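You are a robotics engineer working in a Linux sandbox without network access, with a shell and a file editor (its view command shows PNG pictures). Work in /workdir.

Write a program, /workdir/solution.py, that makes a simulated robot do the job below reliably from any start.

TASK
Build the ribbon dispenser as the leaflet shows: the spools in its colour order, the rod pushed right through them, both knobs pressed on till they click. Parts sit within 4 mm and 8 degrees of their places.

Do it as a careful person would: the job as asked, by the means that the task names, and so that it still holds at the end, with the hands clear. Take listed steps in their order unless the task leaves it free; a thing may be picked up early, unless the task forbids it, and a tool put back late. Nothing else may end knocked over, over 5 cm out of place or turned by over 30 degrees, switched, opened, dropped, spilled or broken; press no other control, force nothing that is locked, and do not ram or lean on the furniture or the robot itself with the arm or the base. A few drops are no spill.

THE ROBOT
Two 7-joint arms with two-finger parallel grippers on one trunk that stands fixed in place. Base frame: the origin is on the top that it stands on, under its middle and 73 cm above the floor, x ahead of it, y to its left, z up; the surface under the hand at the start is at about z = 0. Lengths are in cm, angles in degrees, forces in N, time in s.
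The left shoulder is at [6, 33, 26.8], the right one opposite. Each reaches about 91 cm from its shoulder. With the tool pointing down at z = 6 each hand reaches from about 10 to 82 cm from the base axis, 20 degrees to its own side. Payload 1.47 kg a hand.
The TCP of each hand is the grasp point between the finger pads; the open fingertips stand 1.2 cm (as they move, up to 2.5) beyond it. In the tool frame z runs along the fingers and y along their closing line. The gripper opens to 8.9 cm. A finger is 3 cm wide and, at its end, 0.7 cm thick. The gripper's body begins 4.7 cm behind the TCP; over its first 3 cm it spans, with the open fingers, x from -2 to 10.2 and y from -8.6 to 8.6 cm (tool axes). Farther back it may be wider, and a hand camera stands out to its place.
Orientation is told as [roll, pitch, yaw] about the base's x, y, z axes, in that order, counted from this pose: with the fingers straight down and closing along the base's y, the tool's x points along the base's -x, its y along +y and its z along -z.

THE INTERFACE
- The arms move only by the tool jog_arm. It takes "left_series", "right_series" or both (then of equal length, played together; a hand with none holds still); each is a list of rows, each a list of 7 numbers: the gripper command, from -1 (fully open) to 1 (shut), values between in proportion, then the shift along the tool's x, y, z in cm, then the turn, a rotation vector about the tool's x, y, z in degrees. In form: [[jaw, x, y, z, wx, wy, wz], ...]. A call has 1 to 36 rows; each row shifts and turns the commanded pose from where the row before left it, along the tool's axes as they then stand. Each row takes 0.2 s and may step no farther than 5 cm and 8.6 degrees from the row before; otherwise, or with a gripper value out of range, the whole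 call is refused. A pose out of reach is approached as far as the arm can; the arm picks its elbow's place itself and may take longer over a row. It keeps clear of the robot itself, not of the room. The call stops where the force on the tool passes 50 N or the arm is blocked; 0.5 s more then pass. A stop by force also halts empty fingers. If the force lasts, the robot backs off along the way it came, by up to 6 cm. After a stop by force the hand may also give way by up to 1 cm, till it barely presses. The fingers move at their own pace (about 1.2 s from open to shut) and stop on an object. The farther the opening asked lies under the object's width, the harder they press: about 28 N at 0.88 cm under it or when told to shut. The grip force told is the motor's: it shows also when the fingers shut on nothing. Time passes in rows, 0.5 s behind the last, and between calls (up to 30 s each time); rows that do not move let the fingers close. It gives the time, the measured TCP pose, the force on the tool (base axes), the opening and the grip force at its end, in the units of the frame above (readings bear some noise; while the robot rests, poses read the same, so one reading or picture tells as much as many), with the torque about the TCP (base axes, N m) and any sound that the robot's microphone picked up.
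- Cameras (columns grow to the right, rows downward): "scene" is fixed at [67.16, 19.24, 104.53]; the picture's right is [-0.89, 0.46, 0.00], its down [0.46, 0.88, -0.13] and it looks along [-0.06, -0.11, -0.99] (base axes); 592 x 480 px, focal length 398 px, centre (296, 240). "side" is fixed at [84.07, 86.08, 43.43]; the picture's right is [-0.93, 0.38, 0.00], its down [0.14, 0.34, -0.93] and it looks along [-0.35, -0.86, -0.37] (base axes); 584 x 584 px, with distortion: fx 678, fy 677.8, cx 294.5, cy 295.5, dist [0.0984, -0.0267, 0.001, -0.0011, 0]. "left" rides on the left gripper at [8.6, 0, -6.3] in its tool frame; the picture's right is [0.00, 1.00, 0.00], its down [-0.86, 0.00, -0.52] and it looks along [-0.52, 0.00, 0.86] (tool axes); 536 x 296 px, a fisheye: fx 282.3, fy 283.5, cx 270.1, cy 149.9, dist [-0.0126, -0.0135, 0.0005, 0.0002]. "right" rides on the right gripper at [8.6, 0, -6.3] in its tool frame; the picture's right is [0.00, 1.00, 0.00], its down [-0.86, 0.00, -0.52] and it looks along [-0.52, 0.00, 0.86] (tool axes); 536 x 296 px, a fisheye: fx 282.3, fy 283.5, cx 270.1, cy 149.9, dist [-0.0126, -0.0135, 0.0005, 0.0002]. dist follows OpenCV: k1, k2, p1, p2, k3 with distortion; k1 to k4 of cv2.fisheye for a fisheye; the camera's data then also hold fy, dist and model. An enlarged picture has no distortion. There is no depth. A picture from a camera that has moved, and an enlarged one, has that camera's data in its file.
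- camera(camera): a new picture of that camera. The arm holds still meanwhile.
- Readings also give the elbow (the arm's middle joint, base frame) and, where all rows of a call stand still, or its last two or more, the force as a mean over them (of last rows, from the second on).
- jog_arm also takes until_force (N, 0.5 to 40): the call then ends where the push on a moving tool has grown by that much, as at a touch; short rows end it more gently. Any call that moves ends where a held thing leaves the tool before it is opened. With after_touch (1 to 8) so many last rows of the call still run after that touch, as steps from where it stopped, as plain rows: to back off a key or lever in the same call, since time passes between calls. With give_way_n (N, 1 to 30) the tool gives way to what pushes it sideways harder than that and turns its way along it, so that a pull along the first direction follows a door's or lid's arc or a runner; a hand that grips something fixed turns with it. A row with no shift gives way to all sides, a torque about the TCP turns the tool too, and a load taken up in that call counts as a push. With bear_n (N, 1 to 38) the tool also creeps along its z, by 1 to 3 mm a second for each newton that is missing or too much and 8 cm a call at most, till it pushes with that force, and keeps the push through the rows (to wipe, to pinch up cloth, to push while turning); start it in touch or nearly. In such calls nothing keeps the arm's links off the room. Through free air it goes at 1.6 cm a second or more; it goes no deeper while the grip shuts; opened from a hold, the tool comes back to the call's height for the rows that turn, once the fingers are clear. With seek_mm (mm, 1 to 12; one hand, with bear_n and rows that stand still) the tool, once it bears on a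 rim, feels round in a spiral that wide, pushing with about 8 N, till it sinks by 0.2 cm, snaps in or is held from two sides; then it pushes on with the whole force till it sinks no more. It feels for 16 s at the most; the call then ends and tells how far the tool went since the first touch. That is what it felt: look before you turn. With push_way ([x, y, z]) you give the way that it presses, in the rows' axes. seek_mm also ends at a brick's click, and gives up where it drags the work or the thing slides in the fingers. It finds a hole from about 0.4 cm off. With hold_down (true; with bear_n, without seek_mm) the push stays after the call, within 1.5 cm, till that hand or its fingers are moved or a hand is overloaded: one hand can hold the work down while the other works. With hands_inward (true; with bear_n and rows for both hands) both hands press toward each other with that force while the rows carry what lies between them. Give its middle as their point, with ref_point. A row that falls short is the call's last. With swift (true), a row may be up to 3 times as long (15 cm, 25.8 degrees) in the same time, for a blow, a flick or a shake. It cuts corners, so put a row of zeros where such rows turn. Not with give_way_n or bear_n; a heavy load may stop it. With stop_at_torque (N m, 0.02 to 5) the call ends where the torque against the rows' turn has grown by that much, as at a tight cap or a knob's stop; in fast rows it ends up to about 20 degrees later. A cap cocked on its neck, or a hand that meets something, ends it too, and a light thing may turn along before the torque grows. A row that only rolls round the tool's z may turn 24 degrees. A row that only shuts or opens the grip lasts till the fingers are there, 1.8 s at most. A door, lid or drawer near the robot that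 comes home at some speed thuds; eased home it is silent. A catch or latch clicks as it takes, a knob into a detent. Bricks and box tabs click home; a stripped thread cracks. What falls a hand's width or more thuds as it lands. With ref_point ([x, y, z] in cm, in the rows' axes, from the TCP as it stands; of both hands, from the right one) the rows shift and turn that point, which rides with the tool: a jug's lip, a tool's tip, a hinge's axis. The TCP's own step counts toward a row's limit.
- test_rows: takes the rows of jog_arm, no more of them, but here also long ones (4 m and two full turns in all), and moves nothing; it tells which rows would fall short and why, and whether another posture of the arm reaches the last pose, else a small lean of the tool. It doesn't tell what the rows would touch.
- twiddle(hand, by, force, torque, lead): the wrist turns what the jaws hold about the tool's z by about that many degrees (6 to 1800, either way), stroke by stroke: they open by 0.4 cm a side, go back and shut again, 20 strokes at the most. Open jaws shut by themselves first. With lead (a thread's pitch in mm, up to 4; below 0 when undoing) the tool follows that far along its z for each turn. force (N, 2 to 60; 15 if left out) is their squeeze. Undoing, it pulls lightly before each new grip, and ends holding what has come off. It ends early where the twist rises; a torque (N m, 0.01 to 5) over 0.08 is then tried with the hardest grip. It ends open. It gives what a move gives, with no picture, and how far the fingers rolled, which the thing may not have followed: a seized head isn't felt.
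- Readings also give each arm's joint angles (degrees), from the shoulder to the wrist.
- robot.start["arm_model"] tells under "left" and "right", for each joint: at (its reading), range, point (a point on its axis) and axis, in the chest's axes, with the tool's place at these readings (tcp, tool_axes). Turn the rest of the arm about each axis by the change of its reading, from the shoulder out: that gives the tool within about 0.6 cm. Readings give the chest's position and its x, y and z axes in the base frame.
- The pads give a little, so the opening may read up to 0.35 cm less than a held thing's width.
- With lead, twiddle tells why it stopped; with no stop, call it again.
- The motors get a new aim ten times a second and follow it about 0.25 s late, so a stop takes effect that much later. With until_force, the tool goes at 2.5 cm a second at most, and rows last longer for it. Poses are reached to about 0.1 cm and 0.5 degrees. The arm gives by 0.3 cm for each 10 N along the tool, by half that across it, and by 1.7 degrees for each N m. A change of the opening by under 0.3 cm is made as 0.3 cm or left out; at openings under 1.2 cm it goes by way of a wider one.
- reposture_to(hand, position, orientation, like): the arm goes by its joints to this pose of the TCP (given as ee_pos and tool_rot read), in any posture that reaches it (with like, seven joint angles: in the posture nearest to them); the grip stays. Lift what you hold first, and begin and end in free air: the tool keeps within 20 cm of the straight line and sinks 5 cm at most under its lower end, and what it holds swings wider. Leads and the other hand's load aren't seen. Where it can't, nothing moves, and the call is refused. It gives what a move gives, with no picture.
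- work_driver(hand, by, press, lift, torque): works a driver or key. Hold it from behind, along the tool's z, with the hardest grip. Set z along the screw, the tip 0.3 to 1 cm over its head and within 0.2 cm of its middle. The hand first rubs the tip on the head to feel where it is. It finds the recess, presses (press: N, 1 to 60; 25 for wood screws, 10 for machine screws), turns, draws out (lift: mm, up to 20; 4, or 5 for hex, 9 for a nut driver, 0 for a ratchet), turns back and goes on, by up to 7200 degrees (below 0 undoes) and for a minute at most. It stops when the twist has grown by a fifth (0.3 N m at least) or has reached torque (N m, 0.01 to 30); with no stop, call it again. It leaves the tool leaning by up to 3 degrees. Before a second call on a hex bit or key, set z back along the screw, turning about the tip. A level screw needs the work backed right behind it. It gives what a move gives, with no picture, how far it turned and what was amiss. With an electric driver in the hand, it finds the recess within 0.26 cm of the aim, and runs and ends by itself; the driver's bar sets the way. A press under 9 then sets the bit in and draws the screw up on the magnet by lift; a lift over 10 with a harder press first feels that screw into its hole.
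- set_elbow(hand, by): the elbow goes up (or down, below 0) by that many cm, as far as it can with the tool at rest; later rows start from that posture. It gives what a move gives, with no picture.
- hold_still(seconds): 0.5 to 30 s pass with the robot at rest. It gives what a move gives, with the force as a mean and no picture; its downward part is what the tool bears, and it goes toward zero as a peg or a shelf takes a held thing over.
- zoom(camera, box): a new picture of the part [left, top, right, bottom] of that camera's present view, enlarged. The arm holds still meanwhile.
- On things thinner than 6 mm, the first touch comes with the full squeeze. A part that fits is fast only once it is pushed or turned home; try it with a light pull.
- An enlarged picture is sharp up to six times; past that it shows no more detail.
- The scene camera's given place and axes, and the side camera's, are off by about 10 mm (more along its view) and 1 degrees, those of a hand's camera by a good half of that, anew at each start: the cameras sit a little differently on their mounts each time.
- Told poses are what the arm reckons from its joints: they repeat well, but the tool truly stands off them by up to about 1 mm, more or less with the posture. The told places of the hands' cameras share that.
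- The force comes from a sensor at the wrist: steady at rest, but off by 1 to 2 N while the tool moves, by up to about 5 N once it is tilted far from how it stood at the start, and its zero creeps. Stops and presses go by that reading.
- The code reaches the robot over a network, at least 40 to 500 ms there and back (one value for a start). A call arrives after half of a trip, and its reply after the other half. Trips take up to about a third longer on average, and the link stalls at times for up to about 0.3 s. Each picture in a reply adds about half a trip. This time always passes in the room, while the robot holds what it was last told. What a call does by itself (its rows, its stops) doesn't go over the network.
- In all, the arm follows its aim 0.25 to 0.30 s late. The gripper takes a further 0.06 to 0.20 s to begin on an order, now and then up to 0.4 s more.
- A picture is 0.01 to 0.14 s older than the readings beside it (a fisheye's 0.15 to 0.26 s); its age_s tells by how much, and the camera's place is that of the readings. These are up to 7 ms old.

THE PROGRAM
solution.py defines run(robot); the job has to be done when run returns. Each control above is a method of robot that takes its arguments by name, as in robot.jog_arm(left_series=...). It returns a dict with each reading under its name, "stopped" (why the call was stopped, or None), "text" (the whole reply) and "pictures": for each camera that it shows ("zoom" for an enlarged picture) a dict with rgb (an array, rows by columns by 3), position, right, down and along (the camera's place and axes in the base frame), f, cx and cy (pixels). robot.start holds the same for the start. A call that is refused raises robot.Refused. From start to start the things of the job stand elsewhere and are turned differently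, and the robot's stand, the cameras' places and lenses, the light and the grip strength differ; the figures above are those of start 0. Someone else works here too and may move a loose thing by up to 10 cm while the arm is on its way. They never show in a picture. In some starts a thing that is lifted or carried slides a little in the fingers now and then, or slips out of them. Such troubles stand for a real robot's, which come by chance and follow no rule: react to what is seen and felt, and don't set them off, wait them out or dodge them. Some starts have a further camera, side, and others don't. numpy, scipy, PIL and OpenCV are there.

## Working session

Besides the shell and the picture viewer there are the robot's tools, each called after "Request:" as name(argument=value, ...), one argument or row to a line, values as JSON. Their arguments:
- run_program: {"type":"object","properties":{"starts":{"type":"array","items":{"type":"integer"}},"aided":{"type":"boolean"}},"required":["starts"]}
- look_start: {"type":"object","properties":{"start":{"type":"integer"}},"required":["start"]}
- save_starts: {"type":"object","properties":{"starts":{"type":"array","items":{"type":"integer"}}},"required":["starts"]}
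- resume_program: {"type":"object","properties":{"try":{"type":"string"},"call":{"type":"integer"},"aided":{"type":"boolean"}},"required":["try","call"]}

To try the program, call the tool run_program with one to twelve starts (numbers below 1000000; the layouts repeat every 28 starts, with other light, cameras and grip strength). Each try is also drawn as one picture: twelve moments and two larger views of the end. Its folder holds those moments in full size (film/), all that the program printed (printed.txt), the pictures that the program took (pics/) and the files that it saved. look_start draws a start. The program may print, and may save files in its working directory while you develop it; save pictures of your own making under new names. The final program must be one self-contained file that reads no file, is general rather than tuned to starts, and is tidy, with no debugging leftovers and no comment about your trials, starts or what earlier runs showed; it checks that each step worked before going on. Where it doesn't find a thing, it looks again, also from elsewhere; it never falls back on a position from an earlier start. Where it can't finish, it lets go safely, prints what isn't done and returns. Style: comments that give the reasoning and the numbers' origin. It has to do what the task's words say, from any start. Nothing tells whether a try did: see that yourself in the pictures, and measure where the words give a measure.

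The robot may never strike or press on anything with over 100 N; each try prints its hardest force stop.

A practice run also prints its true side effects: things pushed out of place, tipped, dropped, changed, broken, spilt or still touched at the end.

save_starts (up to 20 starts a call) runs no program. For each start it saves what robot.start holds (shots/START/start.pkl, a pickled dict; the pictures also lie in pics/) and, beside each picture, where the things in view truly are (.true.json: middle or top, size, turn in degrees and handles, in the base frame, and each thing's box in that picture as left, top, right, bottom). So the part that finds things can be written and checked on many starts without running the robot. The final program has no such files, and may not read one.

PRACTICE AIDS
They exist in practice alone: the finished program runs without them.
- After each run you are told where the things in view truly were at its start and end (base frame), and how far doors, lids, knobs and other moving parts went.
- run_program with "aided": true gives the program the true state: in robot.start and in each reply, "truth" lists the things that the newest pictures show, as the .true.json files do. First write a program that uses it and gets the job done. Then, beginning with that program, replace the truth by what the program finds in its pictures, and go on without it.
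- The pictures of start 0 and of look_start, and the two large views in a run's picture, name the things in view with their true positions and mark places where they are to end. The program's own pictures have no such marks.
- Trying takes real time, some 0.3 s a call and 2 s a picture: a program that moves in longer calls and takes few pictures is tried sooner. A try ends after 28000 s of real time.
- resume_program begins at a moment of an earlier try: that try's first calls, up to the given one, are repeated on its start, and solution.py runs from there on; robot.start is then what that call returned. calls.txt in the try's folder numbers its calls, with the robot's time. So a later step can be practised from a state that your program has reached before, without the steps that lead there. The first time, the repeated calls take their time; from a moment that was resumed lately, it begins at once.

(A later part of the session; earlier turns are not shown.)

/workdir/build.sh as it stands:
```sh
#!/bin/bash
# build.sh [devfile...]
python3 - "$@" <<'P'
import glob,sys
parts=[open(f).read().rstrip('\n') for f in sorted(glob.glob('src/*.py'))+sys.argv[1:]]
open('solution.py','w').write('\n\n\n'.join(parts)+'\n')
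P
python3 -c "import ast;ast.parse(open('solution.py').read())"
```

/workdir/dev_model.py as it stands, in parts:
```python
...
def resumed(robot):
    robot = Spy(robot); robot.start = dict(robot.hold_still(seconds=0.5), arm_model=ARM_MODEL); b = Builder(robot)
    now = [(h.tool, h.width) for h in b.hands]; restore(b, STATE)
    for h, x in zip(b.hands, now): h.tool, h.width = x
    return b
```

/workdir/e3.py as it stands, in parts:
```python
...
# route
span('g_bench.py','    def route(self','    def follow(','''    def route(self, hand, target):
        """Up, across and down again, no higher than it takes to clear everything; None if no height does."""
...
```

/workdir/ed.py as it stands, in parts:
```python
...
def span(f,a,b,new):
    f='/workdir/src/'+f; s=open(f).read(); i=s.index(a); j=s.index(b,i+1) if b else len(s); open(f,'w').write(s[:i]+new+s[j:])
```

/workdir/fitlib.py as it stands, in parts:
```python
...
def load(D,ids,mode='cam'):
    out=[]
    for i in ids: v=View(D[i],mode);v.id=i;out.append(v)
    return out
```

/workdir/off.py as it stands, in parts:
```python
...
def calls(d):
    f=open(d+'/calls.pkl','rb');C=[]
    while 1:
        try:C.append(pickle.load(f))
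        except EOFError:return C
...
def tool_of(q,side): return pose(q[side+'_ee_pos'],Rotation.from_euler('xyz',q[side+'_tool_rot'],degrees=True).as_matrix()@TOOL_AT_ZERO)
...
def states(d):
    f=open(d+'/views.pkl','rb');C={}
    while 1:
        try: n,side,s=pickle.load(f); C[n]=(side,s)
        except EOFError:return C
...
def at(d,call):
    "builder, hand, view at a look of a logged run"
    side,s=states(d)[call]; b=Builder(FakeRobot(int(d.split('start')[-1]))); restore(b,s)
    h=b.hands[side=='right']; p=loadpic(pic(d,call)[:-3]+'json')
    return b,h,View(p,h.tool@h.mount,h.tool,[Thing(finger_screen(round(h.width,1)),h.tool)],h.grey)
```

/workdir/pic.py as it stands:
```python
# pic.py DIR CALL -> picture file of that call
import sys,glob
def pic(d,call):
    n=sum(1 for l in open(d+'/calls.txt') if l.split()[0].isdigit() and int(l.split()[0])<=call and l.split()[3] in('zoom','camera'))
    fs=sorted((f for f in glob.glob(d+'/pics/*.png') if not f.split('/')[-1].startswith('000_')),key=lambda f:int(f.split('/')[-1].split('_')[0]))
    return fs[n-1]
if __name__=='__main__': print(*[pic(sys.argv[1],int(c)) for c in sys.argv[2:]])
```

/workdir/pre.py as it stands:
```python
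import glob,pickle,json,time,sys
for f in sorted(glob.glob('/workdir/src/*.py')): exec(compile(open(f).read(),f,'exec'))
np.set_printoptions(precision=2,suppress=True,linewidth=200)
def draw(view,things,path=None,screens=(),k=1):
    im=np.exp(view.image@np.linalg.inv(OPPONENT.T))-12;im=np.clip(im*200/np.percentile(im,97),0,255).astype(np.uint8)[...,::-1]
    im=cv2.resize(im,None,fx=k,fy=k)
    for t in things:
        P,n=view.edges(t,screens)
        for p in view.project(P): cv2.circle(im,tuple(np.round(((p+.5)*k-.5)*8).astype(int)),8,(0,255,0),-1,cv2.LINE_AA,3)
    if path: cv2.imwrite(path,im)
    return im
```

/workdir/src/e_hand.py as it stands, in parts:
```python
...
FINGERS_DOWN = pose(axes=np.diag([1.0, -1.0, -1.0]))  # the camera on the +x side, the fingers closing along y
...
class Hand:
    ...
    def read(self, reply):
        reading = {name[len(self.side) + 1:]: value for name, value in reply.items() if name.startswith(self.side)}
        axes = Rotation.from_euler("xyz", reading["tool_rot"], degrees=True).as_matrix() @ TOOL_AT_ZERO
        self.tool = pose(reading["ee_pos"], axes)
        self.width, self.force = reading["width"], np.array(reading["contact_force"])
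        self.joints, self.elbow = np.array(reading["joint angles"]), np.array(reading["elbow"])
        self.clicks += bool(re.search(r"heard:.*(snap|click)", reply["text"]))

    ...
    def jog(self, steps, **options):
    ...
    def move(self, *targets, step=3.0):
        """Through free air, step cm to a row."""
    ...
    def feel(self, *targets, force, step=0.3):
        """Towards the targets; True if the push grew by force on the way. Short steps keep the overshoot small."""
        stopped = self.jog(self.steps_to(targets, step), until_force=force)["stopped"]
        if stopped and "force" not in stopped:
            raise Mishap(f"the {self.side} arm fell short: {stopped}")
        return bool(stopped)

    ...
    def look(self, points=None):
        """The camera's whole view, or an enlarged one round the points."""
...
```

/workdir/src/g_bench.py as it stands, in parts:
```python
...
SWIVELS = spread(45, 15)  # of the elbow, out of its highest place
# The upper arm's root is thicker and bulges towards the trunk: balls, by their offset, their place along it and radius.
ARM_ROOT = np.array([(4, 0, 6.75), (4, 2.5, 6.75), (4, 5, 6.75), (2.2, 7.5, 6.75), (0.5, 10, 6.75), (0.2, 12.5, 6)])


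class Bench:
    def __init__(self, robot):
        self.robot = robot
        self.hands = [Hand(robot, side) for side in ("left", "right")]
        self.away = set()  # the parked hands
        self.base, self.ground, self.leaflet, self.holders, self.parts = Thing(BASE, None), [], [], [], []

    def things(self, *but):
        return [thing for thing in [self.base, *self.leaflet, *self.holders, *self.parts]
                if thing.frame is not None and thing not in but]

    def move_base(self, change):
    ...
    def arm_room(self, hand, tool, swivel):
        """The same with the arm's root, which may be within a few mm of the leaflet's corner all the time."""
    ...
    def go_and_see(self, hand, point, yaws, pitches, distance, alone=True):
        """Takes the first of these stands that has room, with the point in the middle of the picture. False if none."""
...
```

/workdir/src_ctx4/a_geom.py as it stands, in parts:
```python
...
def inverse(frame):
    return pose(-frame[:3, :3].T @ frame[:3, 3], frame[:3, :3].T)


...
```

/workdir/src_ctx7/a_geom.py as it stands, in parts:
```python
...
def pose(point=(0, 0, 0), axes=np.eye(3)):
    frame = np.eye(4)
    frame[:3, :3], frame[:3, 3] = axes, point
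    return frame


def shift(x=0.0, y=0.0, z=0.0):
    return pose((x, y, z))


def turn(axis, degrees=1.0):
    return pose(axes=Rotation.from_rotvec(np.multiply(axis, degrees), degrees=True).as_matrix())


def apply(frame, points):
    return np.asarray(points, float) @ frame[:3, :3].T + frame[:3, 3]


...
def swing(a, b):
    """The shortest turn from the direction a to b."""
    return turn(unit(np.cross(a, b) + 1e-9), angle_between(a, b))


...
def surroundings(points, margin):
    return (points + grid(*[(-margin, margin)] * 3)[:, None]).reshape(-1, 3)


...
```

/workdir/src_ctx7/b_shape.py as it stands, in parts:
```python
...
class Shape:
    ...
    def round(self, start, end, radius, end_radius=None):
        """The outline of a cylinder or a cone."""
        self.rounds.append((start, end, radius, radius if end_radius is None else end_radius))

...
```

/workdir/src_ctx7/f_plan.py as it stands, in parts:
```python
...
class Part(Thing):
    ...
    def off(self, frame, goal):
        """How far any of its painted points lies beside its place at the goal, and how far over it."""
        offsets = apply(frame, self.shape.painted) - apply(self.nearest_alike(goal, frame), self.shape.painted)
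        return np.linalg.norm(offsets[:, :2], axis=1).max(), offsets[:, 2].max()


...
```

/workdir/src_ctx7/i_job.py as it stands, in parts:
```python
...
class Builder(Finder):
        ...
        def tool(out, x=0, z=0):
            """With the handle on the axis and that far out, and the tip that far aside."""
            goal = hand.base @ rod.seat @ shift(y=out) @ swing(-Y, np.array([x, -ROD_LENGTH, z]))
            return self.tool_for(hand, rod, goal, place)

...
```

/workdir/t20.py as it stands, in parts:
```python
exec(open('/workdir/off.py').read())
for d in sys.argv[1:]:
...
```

```bash
cd /workdir; ls runs/025_start1010 runs/025_start1010/film; python3 - <<'P'
exec(open('/workdir/off.py').read())
d='runs/025_start1010'
for n,name,k,r in calls(d):
    if n in (421,422,423,449,450): print(n,r['text'][:900].replace('\n',' | '),'...',r['text'][-500:].replace('\n',' | ')); print()
fs=sorted(glob.glob(d+'/tip*.jpg')); print(fs)
ims=[cv2.resize(cv2.imread(f),(500,500)) for f in fs]
cv2.imwrite('v.png',np.vstack([np.hstack(ims[:2]),np.hstack(ims[2:4])]))
P
```

```text
runs/025_start1010:
calls.pkl
calls.txt
film
film.png
log.txt
pics
printed.txt
solution.py
tip420_0.jpg
tip420_1.jpg
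tip496_0.jpg
tip496_1.jpg
views.pkl

runs/025_start1010/film:
00_0s.png
01_29s.png
02_70s.png
03_109s.png
04_192s.png
05_268s.png
06_334s.png
07_464s.png
08_642s.png
09_793s.png
10_929s.png
11_1083s.png
421 t: 712.9 | left_ee_pos: [41.12, 39.59, 6.7] | left_tool_rot: [-0.1, -0.3, 89.8] | left_contact_force: [0.4, 0.7, -0.1] | left_ft_torque: [0.03, 0.02, 0.03] | left_width: 1.75 | left_gripper_force: 25.3 | left_joint angles: [-10.6, -3.6, 0.1, 151.7, -0.4, 31.6, -100.4] | left_elbow: [9.4, 33.6, 56.41] | right_ee_pos: [47.96, -45.92, 37.96] | right_tool_rot: [-0.1, 0.0, 180.0] | right_contact_force: [-0.7, -0.1, 0.0] | right_ft_torque: [-0.01, -0.1, 0.0] | right_width: 8.88 | right_gripper_force: 0.0 | right_joint angles: [4.0, -7.2, -19.4, 99.4, -2.3, 87.4, -15.1] | right_elbow: [7.4, -34.7, 56.49] | left joints allow a turn about the tool's z of: [70.0, -270.0] | chest position: [0.0, -0.01, 26.8] | chest axes: [[1.0, 0.0, 0.0], [0.0, 1.0, 0.0], [0.0, 0.0, 1.0]] | stopped in row 16 (left hand): the force on the tool changed by as much as was asked; the commanded pose now lies on the row's line, as far along as the tool got ...  | right_ft_torque: [-0.01, -0.1, 0.0] | right_width: 8.88 | right_gripper_force: 0.0 | right_joint angles: [4.0, -7.2, -19.4, 99.4, -2.3, 87.4, -15.1] | right_elbow: [7.4, -34.7, 56.49] | left joints allow a turn about the tool's z of: [70.0, -270.0] | chest position: [0.0, -0.01, 26.8] | chest axes: [[1.0, 0.0, 0.0], [0.0, 1.0, 0.0], [0.0, 0.0, 1.0]] | stopped in row 16 (left hand): the force on the tool changed by as much as was asked; the commanded pose now lies on the row's line, as far along as the tool got

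422 t: 714.3 | left_ee_pos: [41.13, 40.05, 6.71] | left_tool_rot: [-0.1, 0.0, 89.6] | left_contact_force: [0.1, 1.3, -0.1] | left_ft_torque: [0.03, 0.0, 0.0] | left_width: 1.75 | left_gripper_force: 26.0 | left_joint angles: [-10.9, -3.3, -0.4, 151.4, -0.1, 31.8, -101.7] | left_elbow: [9.5, 33.71, 56.4] | right_ee_pos: [47.97, -45.91, 37.96] | right_tool_rot: [-0.1, 0.0, 180.0] | right_contact_force: [-0.7, -0.1, -0.1] | right_ft_torque: [0.0, -0.09, 0.01] | right_width: 8.88 | right_gripper_force: 0.0 | right_joint angles: [4.0, -7.2, -19.4, 99.4, -2.3, 87.4, -15.1] | right_elbow: [7.4, -34.59, 56.5] | left joints allow a turn about the tool's z of: [70.0, -270.0] | chest position: [0.0, -0.01, 26.8] | chest axes: [[1.0, 0.0, 0.0], [0.0, 1.0, 0.0], [0.0, 0.0, 1.0]] | stopped in row 4 (left hand): the force on the tool changed by as much as was asked; the commanded pose now lies on the row's line, as far along as the tool got ... ] | right_ft_torque: [0.0, -0.09, 0.01] | right_width: 8.88 | right_gripper_force: 0.0 | right_joint angles: [4.0, -7.2, -19.4, 99.4, -2.3, 87.4, -15.1] | right_elbow: [7.4, -34.59, 56.5] | left joints allow a turn about the tool's z of: [70.0, -270.0] | chest position: [0.0, -0.01, 26.8] | chest axes: [[1.0, 0.0, 0.0], [0.0, 1.0, 0.0], [0.0, 0.0, 1.0]] | stopped in row 4 (left hand): the force on the tool changed by as much as was asked; the commanded pose now lies on the row's line, as far along as the tool got

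423 t: 715.5 | left_ee_pos: [41.13, 40.21, 6.64] | left_tool_rot: [0.1, 0.1, 89.6] | left_contact_force: [0.1, 1.1, -0.2] | left_ft_torque: [0.05, 0.0, 0.0] | left_width: 1.75 | left_gripper_force: 25.5 | left_joint angles: [-11.0, -3.1, -0.6, 151.3, 0.2, 31.9, -102.2] | left_elbow: [9.58, 33.8, 56.31] | right_ee_pos: [47.97, -45.91, 37.96] | right_tool_rot: [-0.1, 0.0, 180.0] | right_contact_force: [-0.6, -0.1, 0.1] | right_ft_torque: [0.0, -0.07, 0.0] | right_width: 8.88 | right_gripper_force: 0.0 | right_joint angles: [4.0, -7.2, -19.4, 99.4, -2.3, 87.4, -15.1] | right_elbow: [7.4, -34.59, 56.5] | left joints allow a turn about the tool's z of: [70.0, -270.0] | chest position: [0.0, -0.01, 26.8] | chest axes: [[1.0, 0.0, 0.0], [0.0, 1.0, 0.0], [0.0, 0.0, 1.0]] | stopped in row 3 (left hand): the force on the tool changed by as much as was asked; the commanded pose now lies on the row's line, as far along as the tool got ... 1] | right_ft_torque: [0.0, -0.07, 0.0] | right_width: 8.88 | right_gripper_force: 0.0 | right_joint angles: [4.0, -7.2, -19.4, 99.4, -2.3, 87.4, -15.1] | right_elbow: [7.4, -34.59, 56.5] | left joints allow a turn about the tool's z of: [70.0, -270.0] | chest position: [0.0, -0.01, 26.8] | chest axes: [[1.0, 0.0, 0.0], [0.0, 1.0, 0.0], [0.0, 0.0, 1.0]] | stopped in row 3 (left hand): the force on the tool changed by as much as was asked; the commanded pose now lies on the row's line, as far along as the tool got

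449 t: 759.6 | left_ee_pos: [41.18, 39.76, 6.89] | left_tool_rot: [-0.1, -2.8, 90.0] | left_contact_force: [-0.1, -1.9, -0.4] | left_ft_torque: [0.07, -0.02, 0.0] | left_width: 1.75 | left_gripper_force: 25.1 | left_joint angles: [-3.1, -4.0, -7.0, 151.9, -6.2, 31.6, -94.8] | left_elbow: [9.1, 33.81, 56.39] | right_ee_pos: [47.97, -45.92, 37.96] | right_tool_rot: [-0.1, 0.0, 180.0] | right_contact_force: [-0.7, -0.1, 0.1] | right_ft_torque: [-0.01, -0.1, 0.0] | right_width: 8.88 | right_gripper_force: 0.0 | right_joint angles: [4.0, -7.2, -19.4, 99.4, -2.3, 87.4, -15.1] | right_elbow: [7.39, -34.71, 56.49] | left joints allow a turn about the tool's z of: [80.0, -270.0] | chest position: [0.0, -0.01, 26.8] | chest axes: [[1.0, 0.0, 0.0], [0.0, 1.0, 0.0], [0.0, 0.0, 1.0]] | stopped in row 22 (left hand): the force on the tool changed by as much as was asked; the commanded pose now lies on the row's line, as far along as the tool go ... ight_ft_torque: [-0.01, -0.1, 0.0] | right_width: 8.88 | right_gripper_force: 0.0 | right_joint angles: [4.0, -7.2, -19.4, 99.4, -2.3, 87.4, -15.1] | right_elbow: [7.39, -34.71, 56.49] | left joints allow a turn about the tool's z of: [80.0, -270.0] | chest position: [0.0, -0.01, 26.8] | chest axes: [[1.0, 0.0, 0.0], [0.0, 1.0, 0.0], [0.0, 0.0, 1.0]] | stopped in row 22 (left hand): the force on the tool changed by as much as was asked; the commanded pose now lies on the row's line, as far along as the tool got

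450 t: 760.9 | left_ee_pos: [41.25, 40.19, 6.85] | left_tool_rot: [-0.1, -2.5, 89.7] | left_contact_force: [-0.1, 2.3, 0.0] | left_ft_torque: [0.02, 0.0, -0.04] | left_width: 1.75 | left_gripper_force: 25.8 | left_joint angles: [-3.3, -3.6, -7.5, 151.5, -5.5, 31.6, -96.3] | left_elbow: [9.31, 33.91, 56.42] | right_ee_pos: [47.97, -45.91, 37.96] | right_tool_rot: [-0.1, 0.0, 180.0] | right_contact_force: [-0.5, 0.2, 0.1] | right_ft_torque: [-0.04, -0.07, 0.01] | right_width: 8.88 | right_gripper_force: 0.1 | right_joint angles: [4.0, -7.2, -19.4, 99.4, -2.3, 87.4, -15.1] | right_elbow: [7.4, -34.62, 56.5] | left joints allow a turn about the tool's z of: [80.0, -270.0] | chest position: [0.0, -0.01, 26.8] | chest axes: [[1.0, 0.0, 0.0], [0.0, 1.0, 0.0], [0.0, 0.0, 1.0]] | stopped in row 4 (left hand): the force on the tool changed by as much as was asked; the commanded pose now lies on the row's line, as far along as the tool got ... right_ft_torque: [-0.04, -0.07, 0.01] | right_width: 8.88 | right_gripper_force: 0.1 | right_joint angles: [4.0, -7.2, -19.4, 99.4, -2.3, 87.4, -15.1] | right_elbow: [7.4, -34.62, 56.5] | left joints allow a turn about the tool's z of: [80.0, -270.0] | chest position: [0.0, -0.01, 26.8] | chest axes: [[1.0, 0.0, 0.0], [0.0, 1.0, 0.0], [0.0, 0.0, 1.0]] | stopped in row 4 (left hand): the force on the tool changed by as much as was asked; the commanded pose now lies on the row's line, as far along as the tool got

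['runs/025_start1010/tip420_0.jpg', 'runs/025_start1010/tip420_1.jpg', 'runs/025_start1010/tip496_0.jpg', 'runs/025_start1010/tip496_1.jpg']
```

View /workdir/v.png

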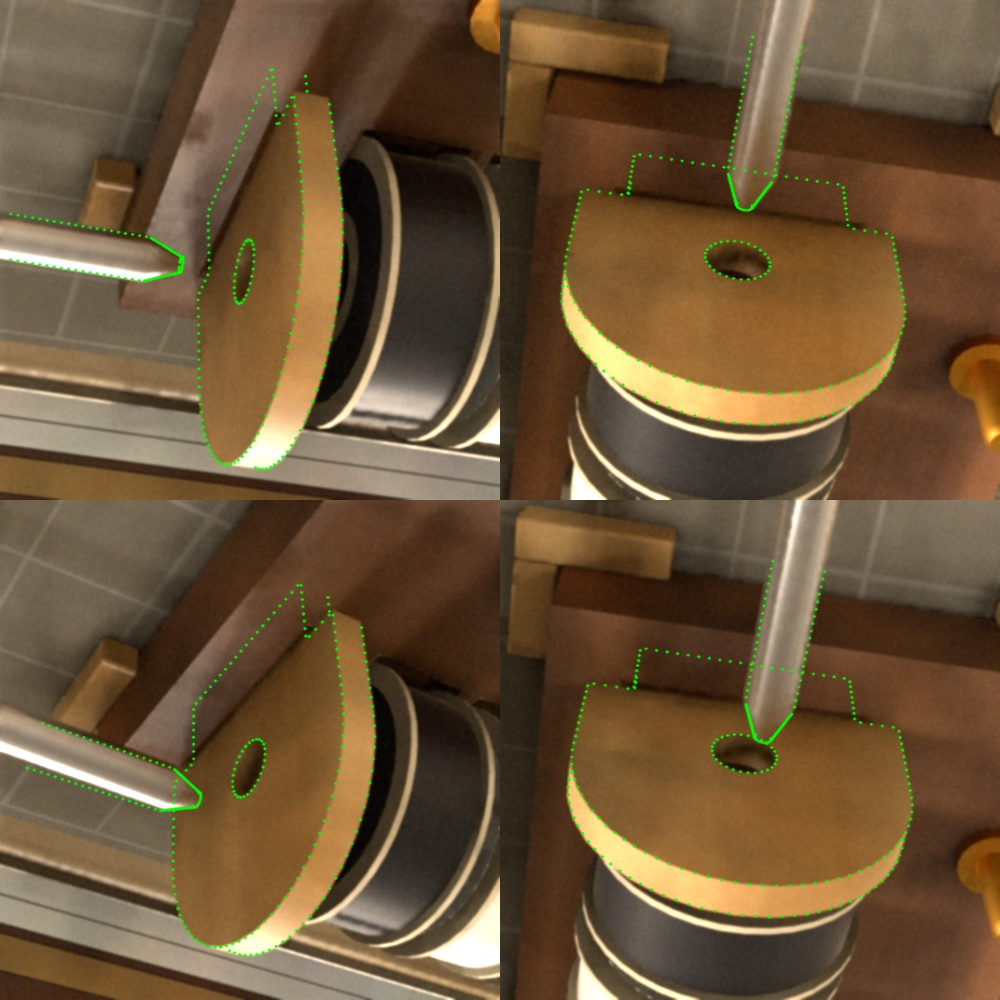

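```bash
cd /workdir; cat mkres.py; cat dev_res.py
```

```text
# mkres.py RUNDIR CALL: writes dev_model.py with the arm model and the builder's state, for resumed runs: b = resumed(robot)
import pickle,sys,base64
exec(open('off.py').read())
d,c=sys.argv[1],int(sys.argv[2]); S=states(d); s=S[max(n for n in S if n<=c)][1]
m=FakeRobot(int(d.split('start')[-1])).start['arm_model']
w,z=scene_of(d,0); big=mosaic(w,z,3); big['rgb']=cv2.imencode('.jpg',big['rgb'],[1,88])[1].tobytes()
s['big']=big; s['scene_cam']=s['scene_fix']@told_camera(w) if 'scene_fix' in s else s['scene_cam']
src=open('off.py').read(); src=src[src.index('def restore'):src.index('def at(')]
open('dev_model.py','w').write('import base64\nARM_MODEL = %r\nSTATE = pickle.loads(base64.b64decode(%r))\n'%(m,base64.b64encode(pickle.dumps(s)))+src+'''def resumed(robot):
    robot = Spy(robot); robot.start = dict(robot.hold_still(seconds=0.5), arm_model=ARM_MODEL); b = Builder(robot)
    now = [(h.tool, h.width) for h in b.hands]; restore(b, STATE)
    for h, x in zip(b.hands, now): h.tool, h.width = x
    b.first_view = View(dict(STATE['big'], rgb=cv2.imdecode(np.frombuffer(STATE['big']['rgb'], np.uint8), 1)), STATE['scene_cam'])
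    return b
''')
def run(robot):
    b = resumed(robot); p = b.parts[6]; p.frame = None
    try: b.install(p); print(b.inspect(b.parts[:7]))
    except Lost as e: print(e)
    for h in b.hands: b.park(h)
```

```bash
cd /workdir; python3 mkres.py runs/025_start1010 421; cat > dev_res.py <<'P'
def run(robot):
    b = resumed(robot); h = b.hands[0]
    def show(tag, r):
        print(tag, h.tool[:3, 3], h.force, r['left_ft_torque'], [l[:90] for l in r['text'].split('\n') if 'hardest' in l or 'stop' in l])
    for k in range(6):
        show('back', h.jog([(-0.1, 0, 0, 0, 0, 0)] * 1))
    for k in range(3):
        show('fwd', h.jog([(0.2, 0, 0, 0, 0, 0)] * 4, until_force=4))
    for k in range(3):
        show('fwd', h.jog([(0.2, 0, 0, 0, 0, 0)] * 10, until_force=4))
    for k in range(4):
        show('back', h.jog([(-0.4, 0, 0, 0, 0, 0)] * 6, until_force=9))
    for k in range(4):
        show('fwd', h.jog([(0.2, 0, 0, 0, 0, 0)] * 10, until_force=4))
P
./build.sh devlog.py dev_model.py dev_res.py
```

```text
(no output)
```

Request:
resume_program(
  try="025_start1010",
  call=421,
)

```text
start 1010: the program ran to its end; ended at 737 s after 23 calls; force stops 0; side effects: rb rod is still touched; picture: runs/026_start1010/film.png
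truly, at the start (base frame, cm): dispenser end plate middle [44.0, -32.0, 4.7], turned 90.0 degrees; dispenser end plate middle [44.0, -26.0, 4.7], turned 90.0 degrees; red ribbon spool middle [57.3, -24.8, 4.0], turned 90.0 degrees; orange ribbon spool middle [57.3, 25.0, 4.0], turned 90.0 degrees; yellow ribbon spool middle [57.3, -33.2, 4.0], turned 90.0 degrees; green ribbon spool middle [57.3, 16.6, 4.0], turned 90.0 degrees; teal ribbon spool middle [57.3, -20.6, 4.0], turned 90.0 degrees; blue ribbon spool middle [57.3, 33.4, 4.0], turned 90.0 degrees; purple ribbon spool middle [57.3, -37.4, 4.0], turned 90.0 degrees; pink ribbon spool middle [57.3, 29.2, 4.0], turned 90.0 degrees; white ribbon spool middle [57.3, -29.0, 4.0], turned 90.0 degrees; black ribbon spool middle [57.3, 20.8, 4.0], turned 90.0 degrees; dispenser rod middle [53.9, -2.0, 3.1], turned 90.0 degrees; ribbon guide bar middle [60.0, -2.0, 1.6], turned 90.0 degrees; push-on knob middle [48.0, 20.0, 2.0], turned 90.0 degrees; push-on knob middle [48.0, 27.0, 2.0], turned 90.0 degrees
truly, at the end (base frame, cm): dispenser end plate middle [41.1, -14.9, 4.9], turned 90.0 degrees; dispenser end plate middle [41.2, 10.5, 5.0], turned 90.0 degrees; red ribbon spool middle [40.9, -12.8, 4.8], turned 90.0 degrees; orange ribbon spool middle [41.1, -10.4, 4.8], turned 90.0 degrees; yellow ribbon spool middle [41.0, -8.1, 4.8], turned 90.0 degrees; green ribbon spool middle [41.1, -5.6, 4.8], turned 90.0 degrees; teal ribbon spool middle [41.2, -3.3, 4.8], turned 90.0 degrees; blue ribbon spool middle [41.1, -0.9, 4.8], turned 90.0 degrees; purple ribbon spool middle [40.9, 1.4, 4.8], turned 90.0 degrees; pink ribbon spool middle [41.1, 3.8, 4.8], turned 90.0 degrees; white ribbon spool middle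 [41.1, 6.1, 4.8], turned 90.0 degrees; black ribbon spool middle [41.2, 8.5, 4.8], turned 90.0 degrees; dispenser rod middle [41.1, 24.6, 4.9], turned 90.0 degrees; ribbon guide bar middle [60.0, -2.0, 1.6], turned 90.0 degrees; push-on knob middle [48.0, 20.0, 2.0], turned 90.0 degrees; push-on knob middle [48.0, 27.0, 2.0], turned 90.0 degrees
ck [41.15 39.78  6.74] [ 0.2 -2.  -0.8] [0.03, 0.03, 0.0] []
back [41.2  39.83  6.71] [ 0.2 -3.5 -0.5] [0.0, 0.02, 0.03] []
back [41.14 39.92  6.69] [ 0.5 -3.6 -0.2] [-0.09, 0.03, 0.06] []
back [41.18 39.97  6.7 ] [ 0.2 -5.3 -0.3] [-0.16, 0.01, 0.03] []
back [41.18 39.97  6.7 ] [ 0.1 -5.1 -0.4] [-0.12, -0.01, 0.04] []
fwd [41.22 39.61  6.72] [ 0.   0.5 -0.4] [0.01, -0.03, 0.02] ['stopped in row 4 (left hand): the force on the tool changed by as much as was asked; the c']
fwd [41.18 39.61  6.7 ] [-0.1  0.6 -0.8] [0.12, -0.09, 0.11] ['stopped in row 3 (left hand): the force on the tool changed by as much as was asked; the c']
fwd [41.19 39.6   6.69] [-0.4  0.5  0.1] [-0.08, -0.06, -0.03] ['stopped in row 3 (left hand): the force on the tool changed by as much as was asked; the c']
fwd [41.19 39.6   6.7 ] [ 0.2  0.5 -0.3] [0.13, -0.02, 0.06] ['stopped in row 3 (left hand): the force on the tool changed by as much as was asked; the c']
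fwd [41.19 39.6   6.69] [-0.1  0.4 -0.3] [0.04, -0.04, 0.03] ['stopped in row 3 (left hand): the force on the tool changed by as much as was asked; the c']
fwd [41.15 39.6   6.69] [ 0.2  0.3 -0.2] [0.0, -0.01, 0.02] ['stopped in row 3 (left hand): the force on the tool changed by as much as was asked; the c']
back [41.14 40.05  6.71] [-0.2  1.2 -0.3] [0.03, -0.03, 0.0] ['stopped in row 4 (left hand): the force on the tool changed by as much as was asked; the c']
back [41.15 40.23  6.68] [ 0.2  1.6 -0.1] [0.08, 0.0, 0.02] ['stopped in row 3 (left hand): the force on the tool changed by as much as was asked; the c']
back [41.17 40.45  6.79] [0.2 2.1 0. ] [0.06, -0.01, 0.02] ['stopped in row 3 (left hand): the force on the tool changed by as much as was asked; the c']
back [41.1  40.71  6.69] [ 0.3 -0.3 -0.5] [0.09, 0.04, 0.01] ['stopped in row 4 (left hand): the force on the tool changed by as much as was asked; the c']
fwd [41.21 39.38  6.71] [-0.2  1.1 -0.5] [0.02, -0.06, 0.01] ['stopped in row 9 (left hand): the force on the tool changed by as much as was asked; the c']
fwd [41.17 39.36  6.7 ] [ 0.1  1.3 -0.4] [0.02, -0.01, 0.01] ['stopped in row 3 (left hand): the force on the tool changed by as much as was asked; the c']
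fwd [41.13 39.34  6.7 ] [ 0.2  1.1 -0.4] [0.02, 0.0, 0.01] ['stopped in row 3 (left hand): the force on the tool changed by as much as was asked; the c']
fwd [41.16 39.33  6.68] [ 0.   0.9 -0.4] [0.07, -0.03, 0.02] ['stopped in row 3 (left hand): the force on the tool changed by as much as was asked; the c']
```

```bash
cd /workdir; cat > dev_res.py <<'P'
def run(robot):
    b = resumed(robot); h, g = b.hands
    spot = apply(g.base, (0, 12.8, 1.5))
    for yaws, pitches in (((0, 15), (0,)), ((0, 10), (35, 25)), ((30, 15, 45), (30, 20)), ((100, 80), (0, -15))):
        if b.go_and_see(g, spot, b.yaws(*yaws), pitches, 17, alone=False):
            g.look(surroundings(spot, 2))
    for yaw in (0, 10):
        tool = turn(Z, yaw) @ turn(Y, -31) @ FINGERS_DOWN
        if b.go_and_see(g, apply(g.base, (0, 12, 1.5)), [yaw], [-31 + 2 * yaw], 17, alone=False):
            g.look(surroundings(spot, 2))
P
./build.sh devlog.py dev_model.py dev_res.py
```

```text
(no output)
```

Request:
resume_program(
  try="025_start1010",
  call=421,
)

```text
start 1010: the program crashed; ended at 727 s after 10 calls; force stops 0; side effects: rb rod is still touched; picture: runs/027_start1010/film.png
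truly, at the start (base frame, cm): dispenser end plate middle [44.0, -32.0, 4.7], turned 90.0 degrees; dispenser end plate middle [44.0, -26.0, 4.7], turned 90.0 degrees; red ribbon spool middle [57.3, -24.8, 4.0], turned 90.0 degrees; orange ribbon spool middle [57.3, 25.0, 4.0], turned 90.0 degrees; yellow ribbon spool middle [57.3, -33.2, 4.0], turned 90.0 degrees; green ribbon spool middle [57.3, 16.6, 4.0], turned 90.0 degrees; teal ribbon spool middle [57.3, -20.6, 4.0], turned 90.0 degrees; blue ribbon spool middle [57.3, 33.4, 4.0], turned 90.0 degrees; purple ribbon spool middle [57.3, -37.4, 4.0], turned 90.0 degrees; pink ribbon spool middle [57.3, 29.2, 4.0], turned 90.0 degrees; white ribbon spool middle [57.3, -29.0, 4.0], turned 90.0 degrees; black ribbon spool middle [57.3, 20.8, 4.0], turned 90.0 degrees; dispenser rod middle [53.9, -2.0, 3.1], turned 90.0 degrees; ribbon guide bar middle [60.0, -2.0, 1.6], turned 90.0 degrees; push-on knob middle [48.0, 20.0, 2.0], turned 90.0 degrees; push-on knob middle [48.0, 27.0, 2.0], turned 90.0 degrees
truly, at the end (base frame, cm): dispenser end plate middle [41.1, -14.9, 4.9], turned 90.0 degrees; dispenser end plate middle [41.1, 10.6, 4.9], turned 90.0 degrees; red ribbon spool middle [40.9, -12.8, 4.8], turned 90.0 degrees; orange ribbon spool middle [41.1, -10.4, 4.8], turned 90.0 degrees; yellow ribbon spool middle [41.0, -8.1, 4.8], turned 90.0 degrees; green ribbon spool middle [41.1, -5.6, 4.8], turned 90.0 degrees; teal ribbon spool middle [41.2, -3.3, 4.8], turned 90.0 degrees; blue ribbon spool middle [41.1, -0.9, 4.8], turned 90.0 degrees; purple ribbon spool middle [40.9, 1.4, 4.8], turned 90.0 degrees; pink ribbon spool middle [41.1, 3.8, 4.8], turned 90.0 degrees; white ribbon spool middle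 [41.1, 6.2, 4.8], turned 90.0 degrees; black ribbon spool middle [41.2, 8.6, 4.8], turned 90.0 degrees; dispenser rod middle [41.0, 24.9, 4.8], turned 90.0 degrees; ribbon guide bar middle [60.0, -2.0, 1.6], turned 90.0 degrees; push-on knob middle [48.0, 20.0, 2.0], turned 90.0 degrees; push-on knob middle [48.0, 27.0, 2.0], turned 90.0 degrees
Traceback (most recent call last):
  File "solution.py", line 2136, in run
    if b.go_and_see(g, spot, b.yaws(*yaws), pitches, 17, alone=False):
       ~~~~~~~~~~~~^^^^^^^^^^^^^^^^^^^^^^^^^^^^^^^^^^^^^^^^^^^^^^^^^^
  File "solution.py", line 1271, in go_and_see
    self.travel(hand, tool, alone=alone)
    ~~~~~~~~~~~^^^^^^^^^^^^^^^^^^^^^^^^^
  File "solution.py", line 1253, in travel
    self.follow(hand, [*ends, target], then)
    ~~~~~~~~~~~^^^^^^^^^^^^^^^^^^^^^^^^^^^^^
  File "solution.py", line 1230, in follow
    hand.move(*stretch, step=2.0 if hand.load else 3.6)
    ~~~~~~~~~^^^^^^^^^^^^^^^^^^^^^^^^^^^^^^^^^^^^^^^^^^
  File "solution.py", line 897, in move
    raise trouble(f"the {self.side} arm fell short: {reply['stopped'] or 'held back or out of reach'}")
<run_path>.Mishap: the right arm fell short: stopped in row 1 (right hand): the arm was blocked (upper arm on something outside); the commanded pose is now the measured one
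```

```bash
cd /workdir; cat runs/027_start1010/log.txt | cut -c1-220; python3 - <<'P'
exec(open('/workdir/off.py').read())
b,_,_=at('runs/025_start1010',max(n for n in states('runs/025_start1010') if n<421))
print(apply(b.leaflet[0].frame,[(0,-21,14.85),(0,21,14.85),(0,-21,-14.85),(0,21,-14.85)]).round(1))
h=b.hands[1]
for n,name,k,r in calls('runs/027_start1010'):
    t=tool_of(r,'right')
    print(n,name,r['right_ee_pos'],r['right_tool_rot'],r['right_joint angles'],r['right_elbow'],[round(float(b.arm_room(h,t,s)),1) for s in SWIVELS])
P
ls runs/027_start1010/pics
```

```text
   #10 jog_arm the right upper arm leant on something, up to 50 N / stopped in row 1 (right hand): the arm was blocked (upper arm on something outside); the commanded pose is now the measured one
[[ 13.9 -22.1  26.2]
 [ 14.8  19.8  26.2]
 [ 28.8 -22.5   0.6]
 [ 29.8  19.5   0.6]]
1 hold_still [48.0, -45.93, 37.98] [-0.1, 0.0, 180.0] [4.0, -7.2, -19.4, 99.4, -2.3, 87.4, -15.1] [7.39, -34.7, 56.5] [2.0, 2.0, 2.0, 2.0, 2.0, 2.0, 2.0]
4 jog_arm [45.14, -21.99, 27.63] [0.1, -0.1, 179.9] [15.0, -13.5, 0.7, 123.1, 0.1, 70.5, 15.8] [4.3, -33.38, 56.49] [2.0, 2.0, 2.0, 2.0, 2.0, 2.0, 2.0]
5 jog_arm [41.96, 5.02, 16.06] [-0.2, -0.1, -179.9] [30.4, 14.6, 17.4, 110.9, -5.0, 55.1, 50.0] [15.79, -25.5, 53.89] [2.0, 2.0, 2.0, 2.0, 2.0, 2.0, 2.0]
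6 jog_arm [41.23, 11.11, 13.44] [0.3, 0.0, -179.9] [36.0, 24.5, 17.7, 101.7, -9.1, 55.4, 57.4] [18.59, -21.89, 51.39] [2.0, 2.0, 2.0, 2.0, 2.0, 2.0, 2.0]
7 hold_still [41.33, 11.16, 13.43] [0.2, 0.1, -179.9] [36.0, 24.6, 17.7, 101.5, -9.1, 55.4, 57.3] [18.59, -21.89, 51.39] [2.0, 2.0, 2.0, 2.0, 2.0, 2.0, 2.0]
9 jog_arm [45.23, 11.27, 12.08] [0.1, -27.9, -179.9] [29.7, 50.8, 20.3, 62.4, 3.9, 88.9, 44.8] [27.51, -18.61, 41.5] [1.2, 1.7, 2.0, 2.0, 2.0, 1.7, 1.1]
10 jog_arm [45.62, 11.15, 13.0] [-0.4, -34.4, -179.5] [29.7, 58.5, 21.0, 48.7, 6.0, 99.8, 44.5] [29.01, -17.7, 37.9] [1.0, 1.2, 1.3, 1.3, 0.9, 0.4, -0.2]
471_left.json
471_left.png
472_right.json
472_right.png
477_zoom.json
477_zoom.png
```

View /workdir/runs/027_start1010/film.png

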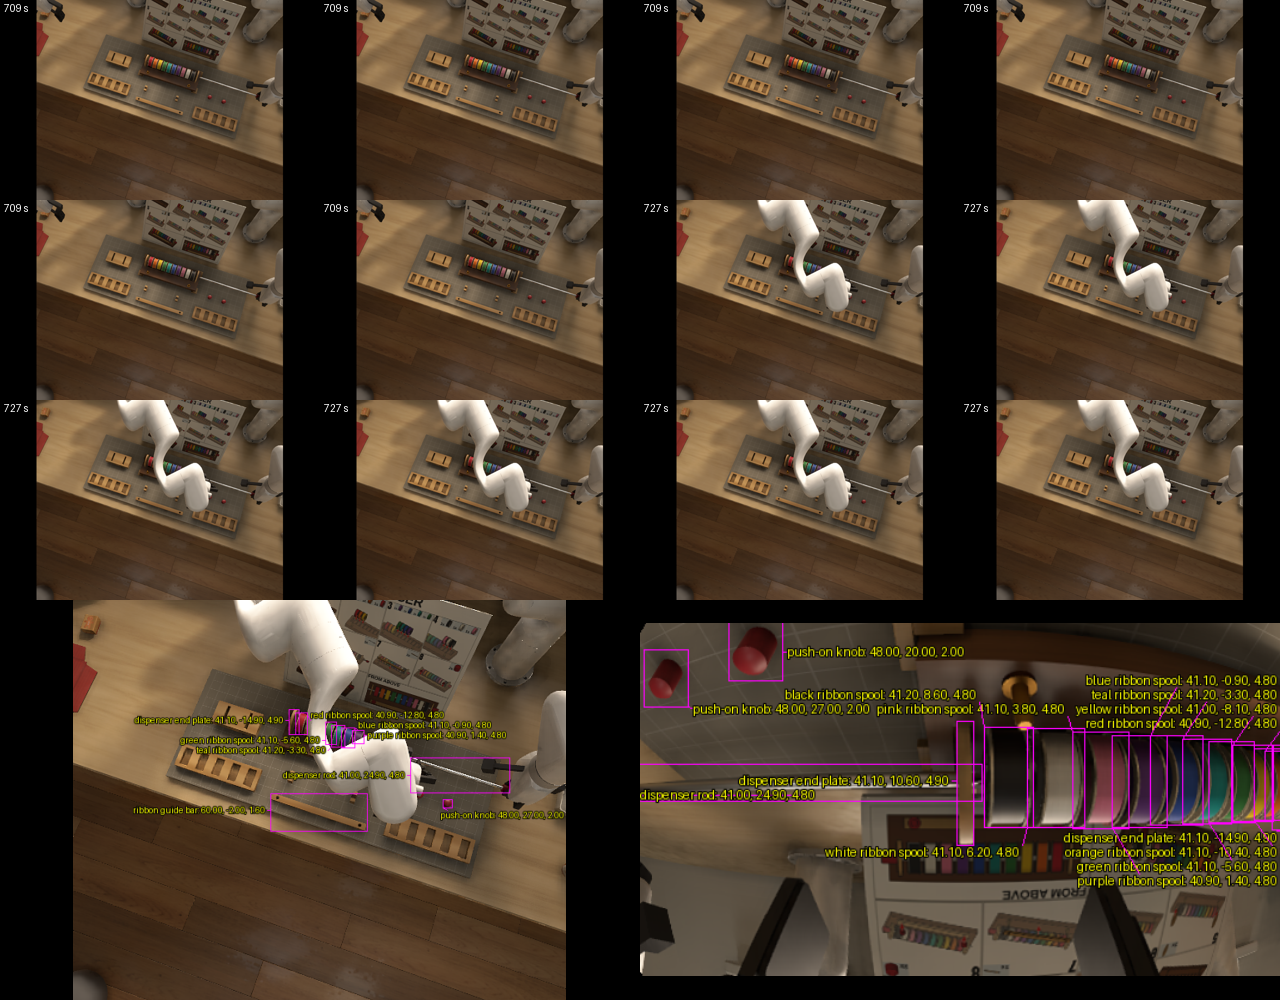

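```bash
cd /workdir; cat > t27.py <<'P'
exec(open('pre.py').read())
D=pickle.load(open('link2.pkl','rb'))+[('probe',10,'jog','right',50,np.array([30,58,21.]),np.array([(6.9,5.56,10.1)]))]
P=np.array(eval(sys.argv[1]),float)
def dist(L):
    M=np.linalg.norm(L[:,None]-np.c_[0*P[:,0],P[:,:2]],axis=2)-P[:,2]; return M.min(),L[M.min(1).argmin()]
R=[(x,*dist(x[6])) for x in D]; seen=set()
for lean in (1,0):
  print('LEAN' if lean else 'FREE'); c=0
  for x,dd,p in sorted([r for r in R if bool(r[0][4])==lean and r[2][2]>6],key=lambda r:r[1]):
    key=(lean,x[0],tuple((p/1.5).round()))
    if key in seen or c>22: continue
    seen.add(key); c+=1; print(' ',*x[:5],x[5][:3].round(),'%.2f'%dd,p.round(1))
P
python3 t27.py "[(4,0,6.75),(4,3,6.75),(4,6,6.75),(3,9,6.75),(2,12,6.5),(1,15,6),(0,7,6.3),(0,10,6.3),(0,13,5.9)]"
```

```text
LEAN
  1017 704 jog_ left 27 [ 6. 54. 59.] -1.07 [5.3 6.  6.2]
  1050 583 jog_ left 17 [ 6. 55. 60.] -0.85 [5.6 5.9 6. ]
  1095 480 jog_ right 17 [-34.  58.  42.] -0.23 [6.5 3.8 9. ]
  1095 500 jog_ right 14 [ 6. 71. -7.] -0.20 [ 4.4 -4.3 10. ]
  1067 261 jog_ right 8 [ 5. 69. -4.] -0.10 [ 4.7 -4.   9.9]
  1067 262 jog_ right 9 [ 5. 66. -3.] 0.31 [ 5.3 -4.   9.6]
  probe 10 jog right 50 [30. 58. 21.] 0.69 [ 6.9  5.6 10.1]
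  1095 481 repo right 16 [-23.  53.  21.] 1.03 [7.6 1.6 8.8]
FREE
  1074 237 jog_ right 0 [ 3. 70. -0.] -0.28 [ 5.5  3.2 14.6]
  1095 499 jog_ right 0 [ 6. 69. -7.] 0.07 [ 4.7 -4.3  9.9]
  1026 406 jog_ right 0 [37. 52. 16.] 0.07 [6.5 2.3 7.1]
  1074 142 jog_ right 0 [ 14.  68. -17.] 0.10 [ 6.1  0.3 14.7]
  1021 493 jog_ right 0 [25. 46. 10.] 0.12 [6.8 3.4 6.4]
  1067 259 jog_ right 0 [ 5. 68. -4.] 0.12 [ 5.  -4.   9.8]
  1024 424 jog_ right 0 [38. 53. 19.] 0.16 [6.8 2.  8.2]
  1102 289 jog_ right 0 [ 4. 69. -1.] 0.22 [ 6.1  3.  14.5]
  1024 474 jog_ right 0 [21. 47. 16.] 0.26 [6.9 5.1 6.6]
  1074 240 repo right 0 [-1. 68. 11.] 0.26 [ 5.9  4.5 14.1]
  1074 239 jog_ right 0 [ 3. 67.  0.] 0.29 [ 6.3  3.3 14.2]
  1046 374 jog_ right 0 [ 4. 69. -1.] 0.29 [ 6.3  3.  14.2]
  1021 447 jog_ right 0 [44. 51.  4.] 0.36 [6.6 0.3 7.5]
  1095 503 repo right 0 [  9.  69. -13.] 0.38 [ 4.7 -4.8  9.6]
  1023 175 jog_ right 0 [26. 48. 16.] 0.54 [7.2 3.2 7. ]
  1067 367 jog_ right 0 [-7. 60.  0.] 0.57 [ 6.7 -1.6  9.5]
  1095 457 jog_ right 0 [-33.  53.  36.] 0.61 [7.3 3.5 8.5]
  1067 263 jog_ right 0 [ 5. 64. -3.] 0.64 [ 5.7 -4.   9.4]
  1067 145 jog_ right 0 [10. 68. -8.] 0.68 [ 4.9 -4.9  9.4]
  1102 136 jog_ right 0 [ 8. 67. -4.] 0.69 [ 6.8  2.  14.4]
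  1026 404 jog_ right 0 [34. 44. 16.] 0.69 [7.4 2.8 6. ]
  1074 145 repo right 0 [ 8. 65. -4.] 0.70 [ 6.8  1.9 14.2]
  1046 275 jog_ right 0 [ 5. 67. -1.] 0.75 [ 6.9  2.7 14. ]
```

View /workdir/runs/027_start1010/pics/477_zoom.png

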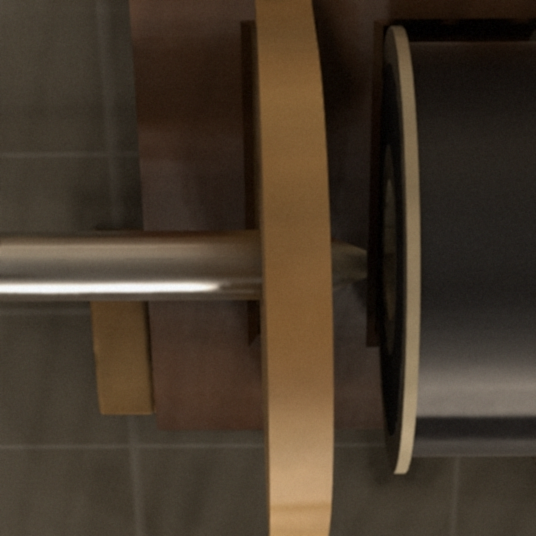

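```bash
cd /workdir; python3 - <<'P'
from ed import *
span('g_bench.py','ARM_ROOT = ','\n\n\nclass Bench','ARM_ROOT = np.array([(4, 0, 6.75), (4, 3, 6.75), (4, 6, 6.75), (3, 9, 6.9), (2, 12, 6.4), (0, 7, 6.3), (0, 10, 6.3)])')
P
cat > dev_res.py <<'P'
def run(robot):
    b = resumed(robot); h = b.hands[0]; T = h.tool.copy()
    def show(tag, r):
        print(tag, r, h.tool[:3, 3], h.force)
    def out():
        for k in range(8):
            if not h.feel(shift(y=2.4) @ T, force=9, step=0.4): break
        show('out', k)
    for x, z in ((0, 0), (0, .2), (0, -.2), (.2, 0), (-.2, 0), (0, 0), (0, .4)):
        out()
        A = pose(T[:3, 3]) @ swing(-Y, np.array([x, -29.8, z])) @ pose(axes=T[:3, :3])
        h.move(shift(y=2.4) @ A)
        show(('in', x, z), h.feel(shift(y=-2) @ A, force=4, step=0.2))
P
./build.sh devlog.py dev_model.py dev_res.py
```

```text
(no output)
```

Request:
resume_program(
  try="025_start1010",
  call=421,
)

```text
start 1010: the program ran to its end; ended at 783 s after 37 calls; force stops 0; side effects: rb rod is still touched; picture: runs/028_start1010/film.png
truly, at the start (base frame, cm): dispenser end plate middle [44.0, -32.0, 4.7], turned 90.0 degrees; dispenser end plate middle [44.0, -26.0, 4.7], turned 90.0 degrees; red ribbon spool middle [57.3, -24.8, 4.0], turned 90.0 degrees; orange ribbon spool middle [57.3, 25.0, 4.0], turned 90.0 degrees; yellow ribbon spool middle [57.3, -33.2, 4.0], turned 90.0 degrees; green ribbon spool middle [57.3, 16.6, 4.0], turned 90.0 degrees; teal ribbon spool middle [57.3, -20.6, 4.0], turned 90.0 degrees; blue ribbon spool middle [57.3, 33.4, 4.0], turned 90.0 degrees; purple ribbon spool middle [57.3, -37.4, 4.0], turned 90.0 degrees; pink ribbon spool middle [57.3, 29.2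, 4.0], turned 90.0 degrees; white ribbon spool middle [57.3, -29.0, 4.0], turned 90.0 degrees; black ribbon spool middle [57.3, 20.8, 4.0], turned 90.0 degrees; dispenser rod middle [53.9, -2.0, 3.1], turned 90.0 degrees; ribbon guide bar middle [60.0, -2.0, 1.6], turned 90.0 degrees; push-on knob middle [48.0, 20.0, 2.0], turned 90.0 degrees; push-on knob middle [48.0, 27.0, 2.0], turned 90.0 degrees
truly, at the end (base frame, cm): dispenser end plate middle [41.1, -14.9, 4.9], turned 90.0 degrees; dispenser end plate middle [41.0, 10.5, 4.9], turned 90.0 degrees; red ribbon spool middle [40.9, -12.8, 4.8], turned 90.0 degrees; orange ribbon spool middle [41.1, -10.4, 4.8], turned 90.0 degrees; yellow ribbon spool middle [41.0, -8.1, 4.8], turned 90.0 degrees; green ribbon spool middle [41.1, -5.6, 4.8], turned 90.0 degrees; teal ribbon spool middle [41.1, -3.3, 4.8], turned 90.0 degrees; blue ribbon spool middle [41.1, -0.9, 4.8], turned 90.0 degrees; purple ribbon spool middle [40.9, 1.4, 4.8], turned 90.0 degrees; pink ribbon spool middle [41.0, 3.8, 4.8], turned 90.0 degrees; white ribbon spool middle [41.1, 6.1, 4.8], turned 90.0 degrees; black ribbon spool middle [41.2, 8.5, 4.8], turned 90.0 degrees; dispenser rod middle [41.1, 25.9, 5.1], turned 90.0 degrees; ribbon guide bar middle [60.0, -2.0, 1.6], turned 90.0 degrees; push-on knob middle [48.0, 20.0, 2.0], turned 90.0 degrees; push-on knob middle [48.0, 27.0, 2.0], turned 90.0 degrees
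out 4 [41.2  41.97  6.74] [ 0.  -0.2 -0.5]
('in', 0, 0) True [41.18 39.91  6.68] [ 0.1 -1.2 -0.1]
out 2 [41.21 42.08  6.69] [ 0.  -0.3 -0.3]
('in', 0, 0.2) False [41.14 37.61  6.7 ] [ 0.  -0.2 -0.7]
out 0 [41.18 41.98  6.73] [-0.1 -0.1 -0.4]
('in', 0, -0.2) False [41.07 37.61  6.65] [ 0.   0.  -0.2]
out 0 [41.14 42.05  6.7 ] [ 0.1 -0.2 -0.4]
('in', 0.2, 0) False [41.14 37.55  6.71] [ 0.3  0.  -0.4]
out 0 [41.16 41.99  6.76] [ 0.1 -0.3 -0.4]
('in', -0.2, 0) False [41.04 37.69  6.68] [ 0.  -0.1 -0.8]
out 0 [41.11 42.06  6.72] [ 0.1 -0.3 -0.5]
('in', 0, 0) True [41.08 38.91  6.74] [0.2 0.9 0. ]
out 7 [41.14 42.    6.71] [ 0.  -0.2 -0.6]
('in', 0, 0.4) True [41.13 40.71  6.71] [ 0.   2.  -0.6]
```

```bash
cd /workdir; cat > dev_res.py <<'P'
def run(robot):
    b = resumed(robot); h = b.hands[0]; T = h.tool.copy()
    def show(tag, r):
        print(tag, r, h.tool[:3, 3], h.force)
    def out():
        for k in range(12):
            if not h.feel(shift(y=2.4) @ T, force=9, step=0.4): break
        show('out', k)
    tip = pose(T[:3, 3] + (0, -29.3, -1.9)); jam = True
    tests = [(Z, 0.6, 1), (X, 0.6, 1), (Y, 8, 1), (Z, -0.6, -1), (X, 0.6, -1), (Y, 8, -1)]
    for n in range(14):
        if jam and tests:
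            axis, ang, way = tests.pop(0)
            A = tip @ turn(axis, ang) @ inverse(tip) @ h.tool
            h.move(A, step=0.3)
            show((axis, ang, way), h.feel(shift(y=2.4 * way) @ A, force=4, step=0.2))
        out()
        jam = h.feel(shift(y=-2) @ T, force=4, step=0.2)
        show('in', jam)
P
./build.sh devlog.py dev_model.py dev_res.py
```

```text
(no output)
```

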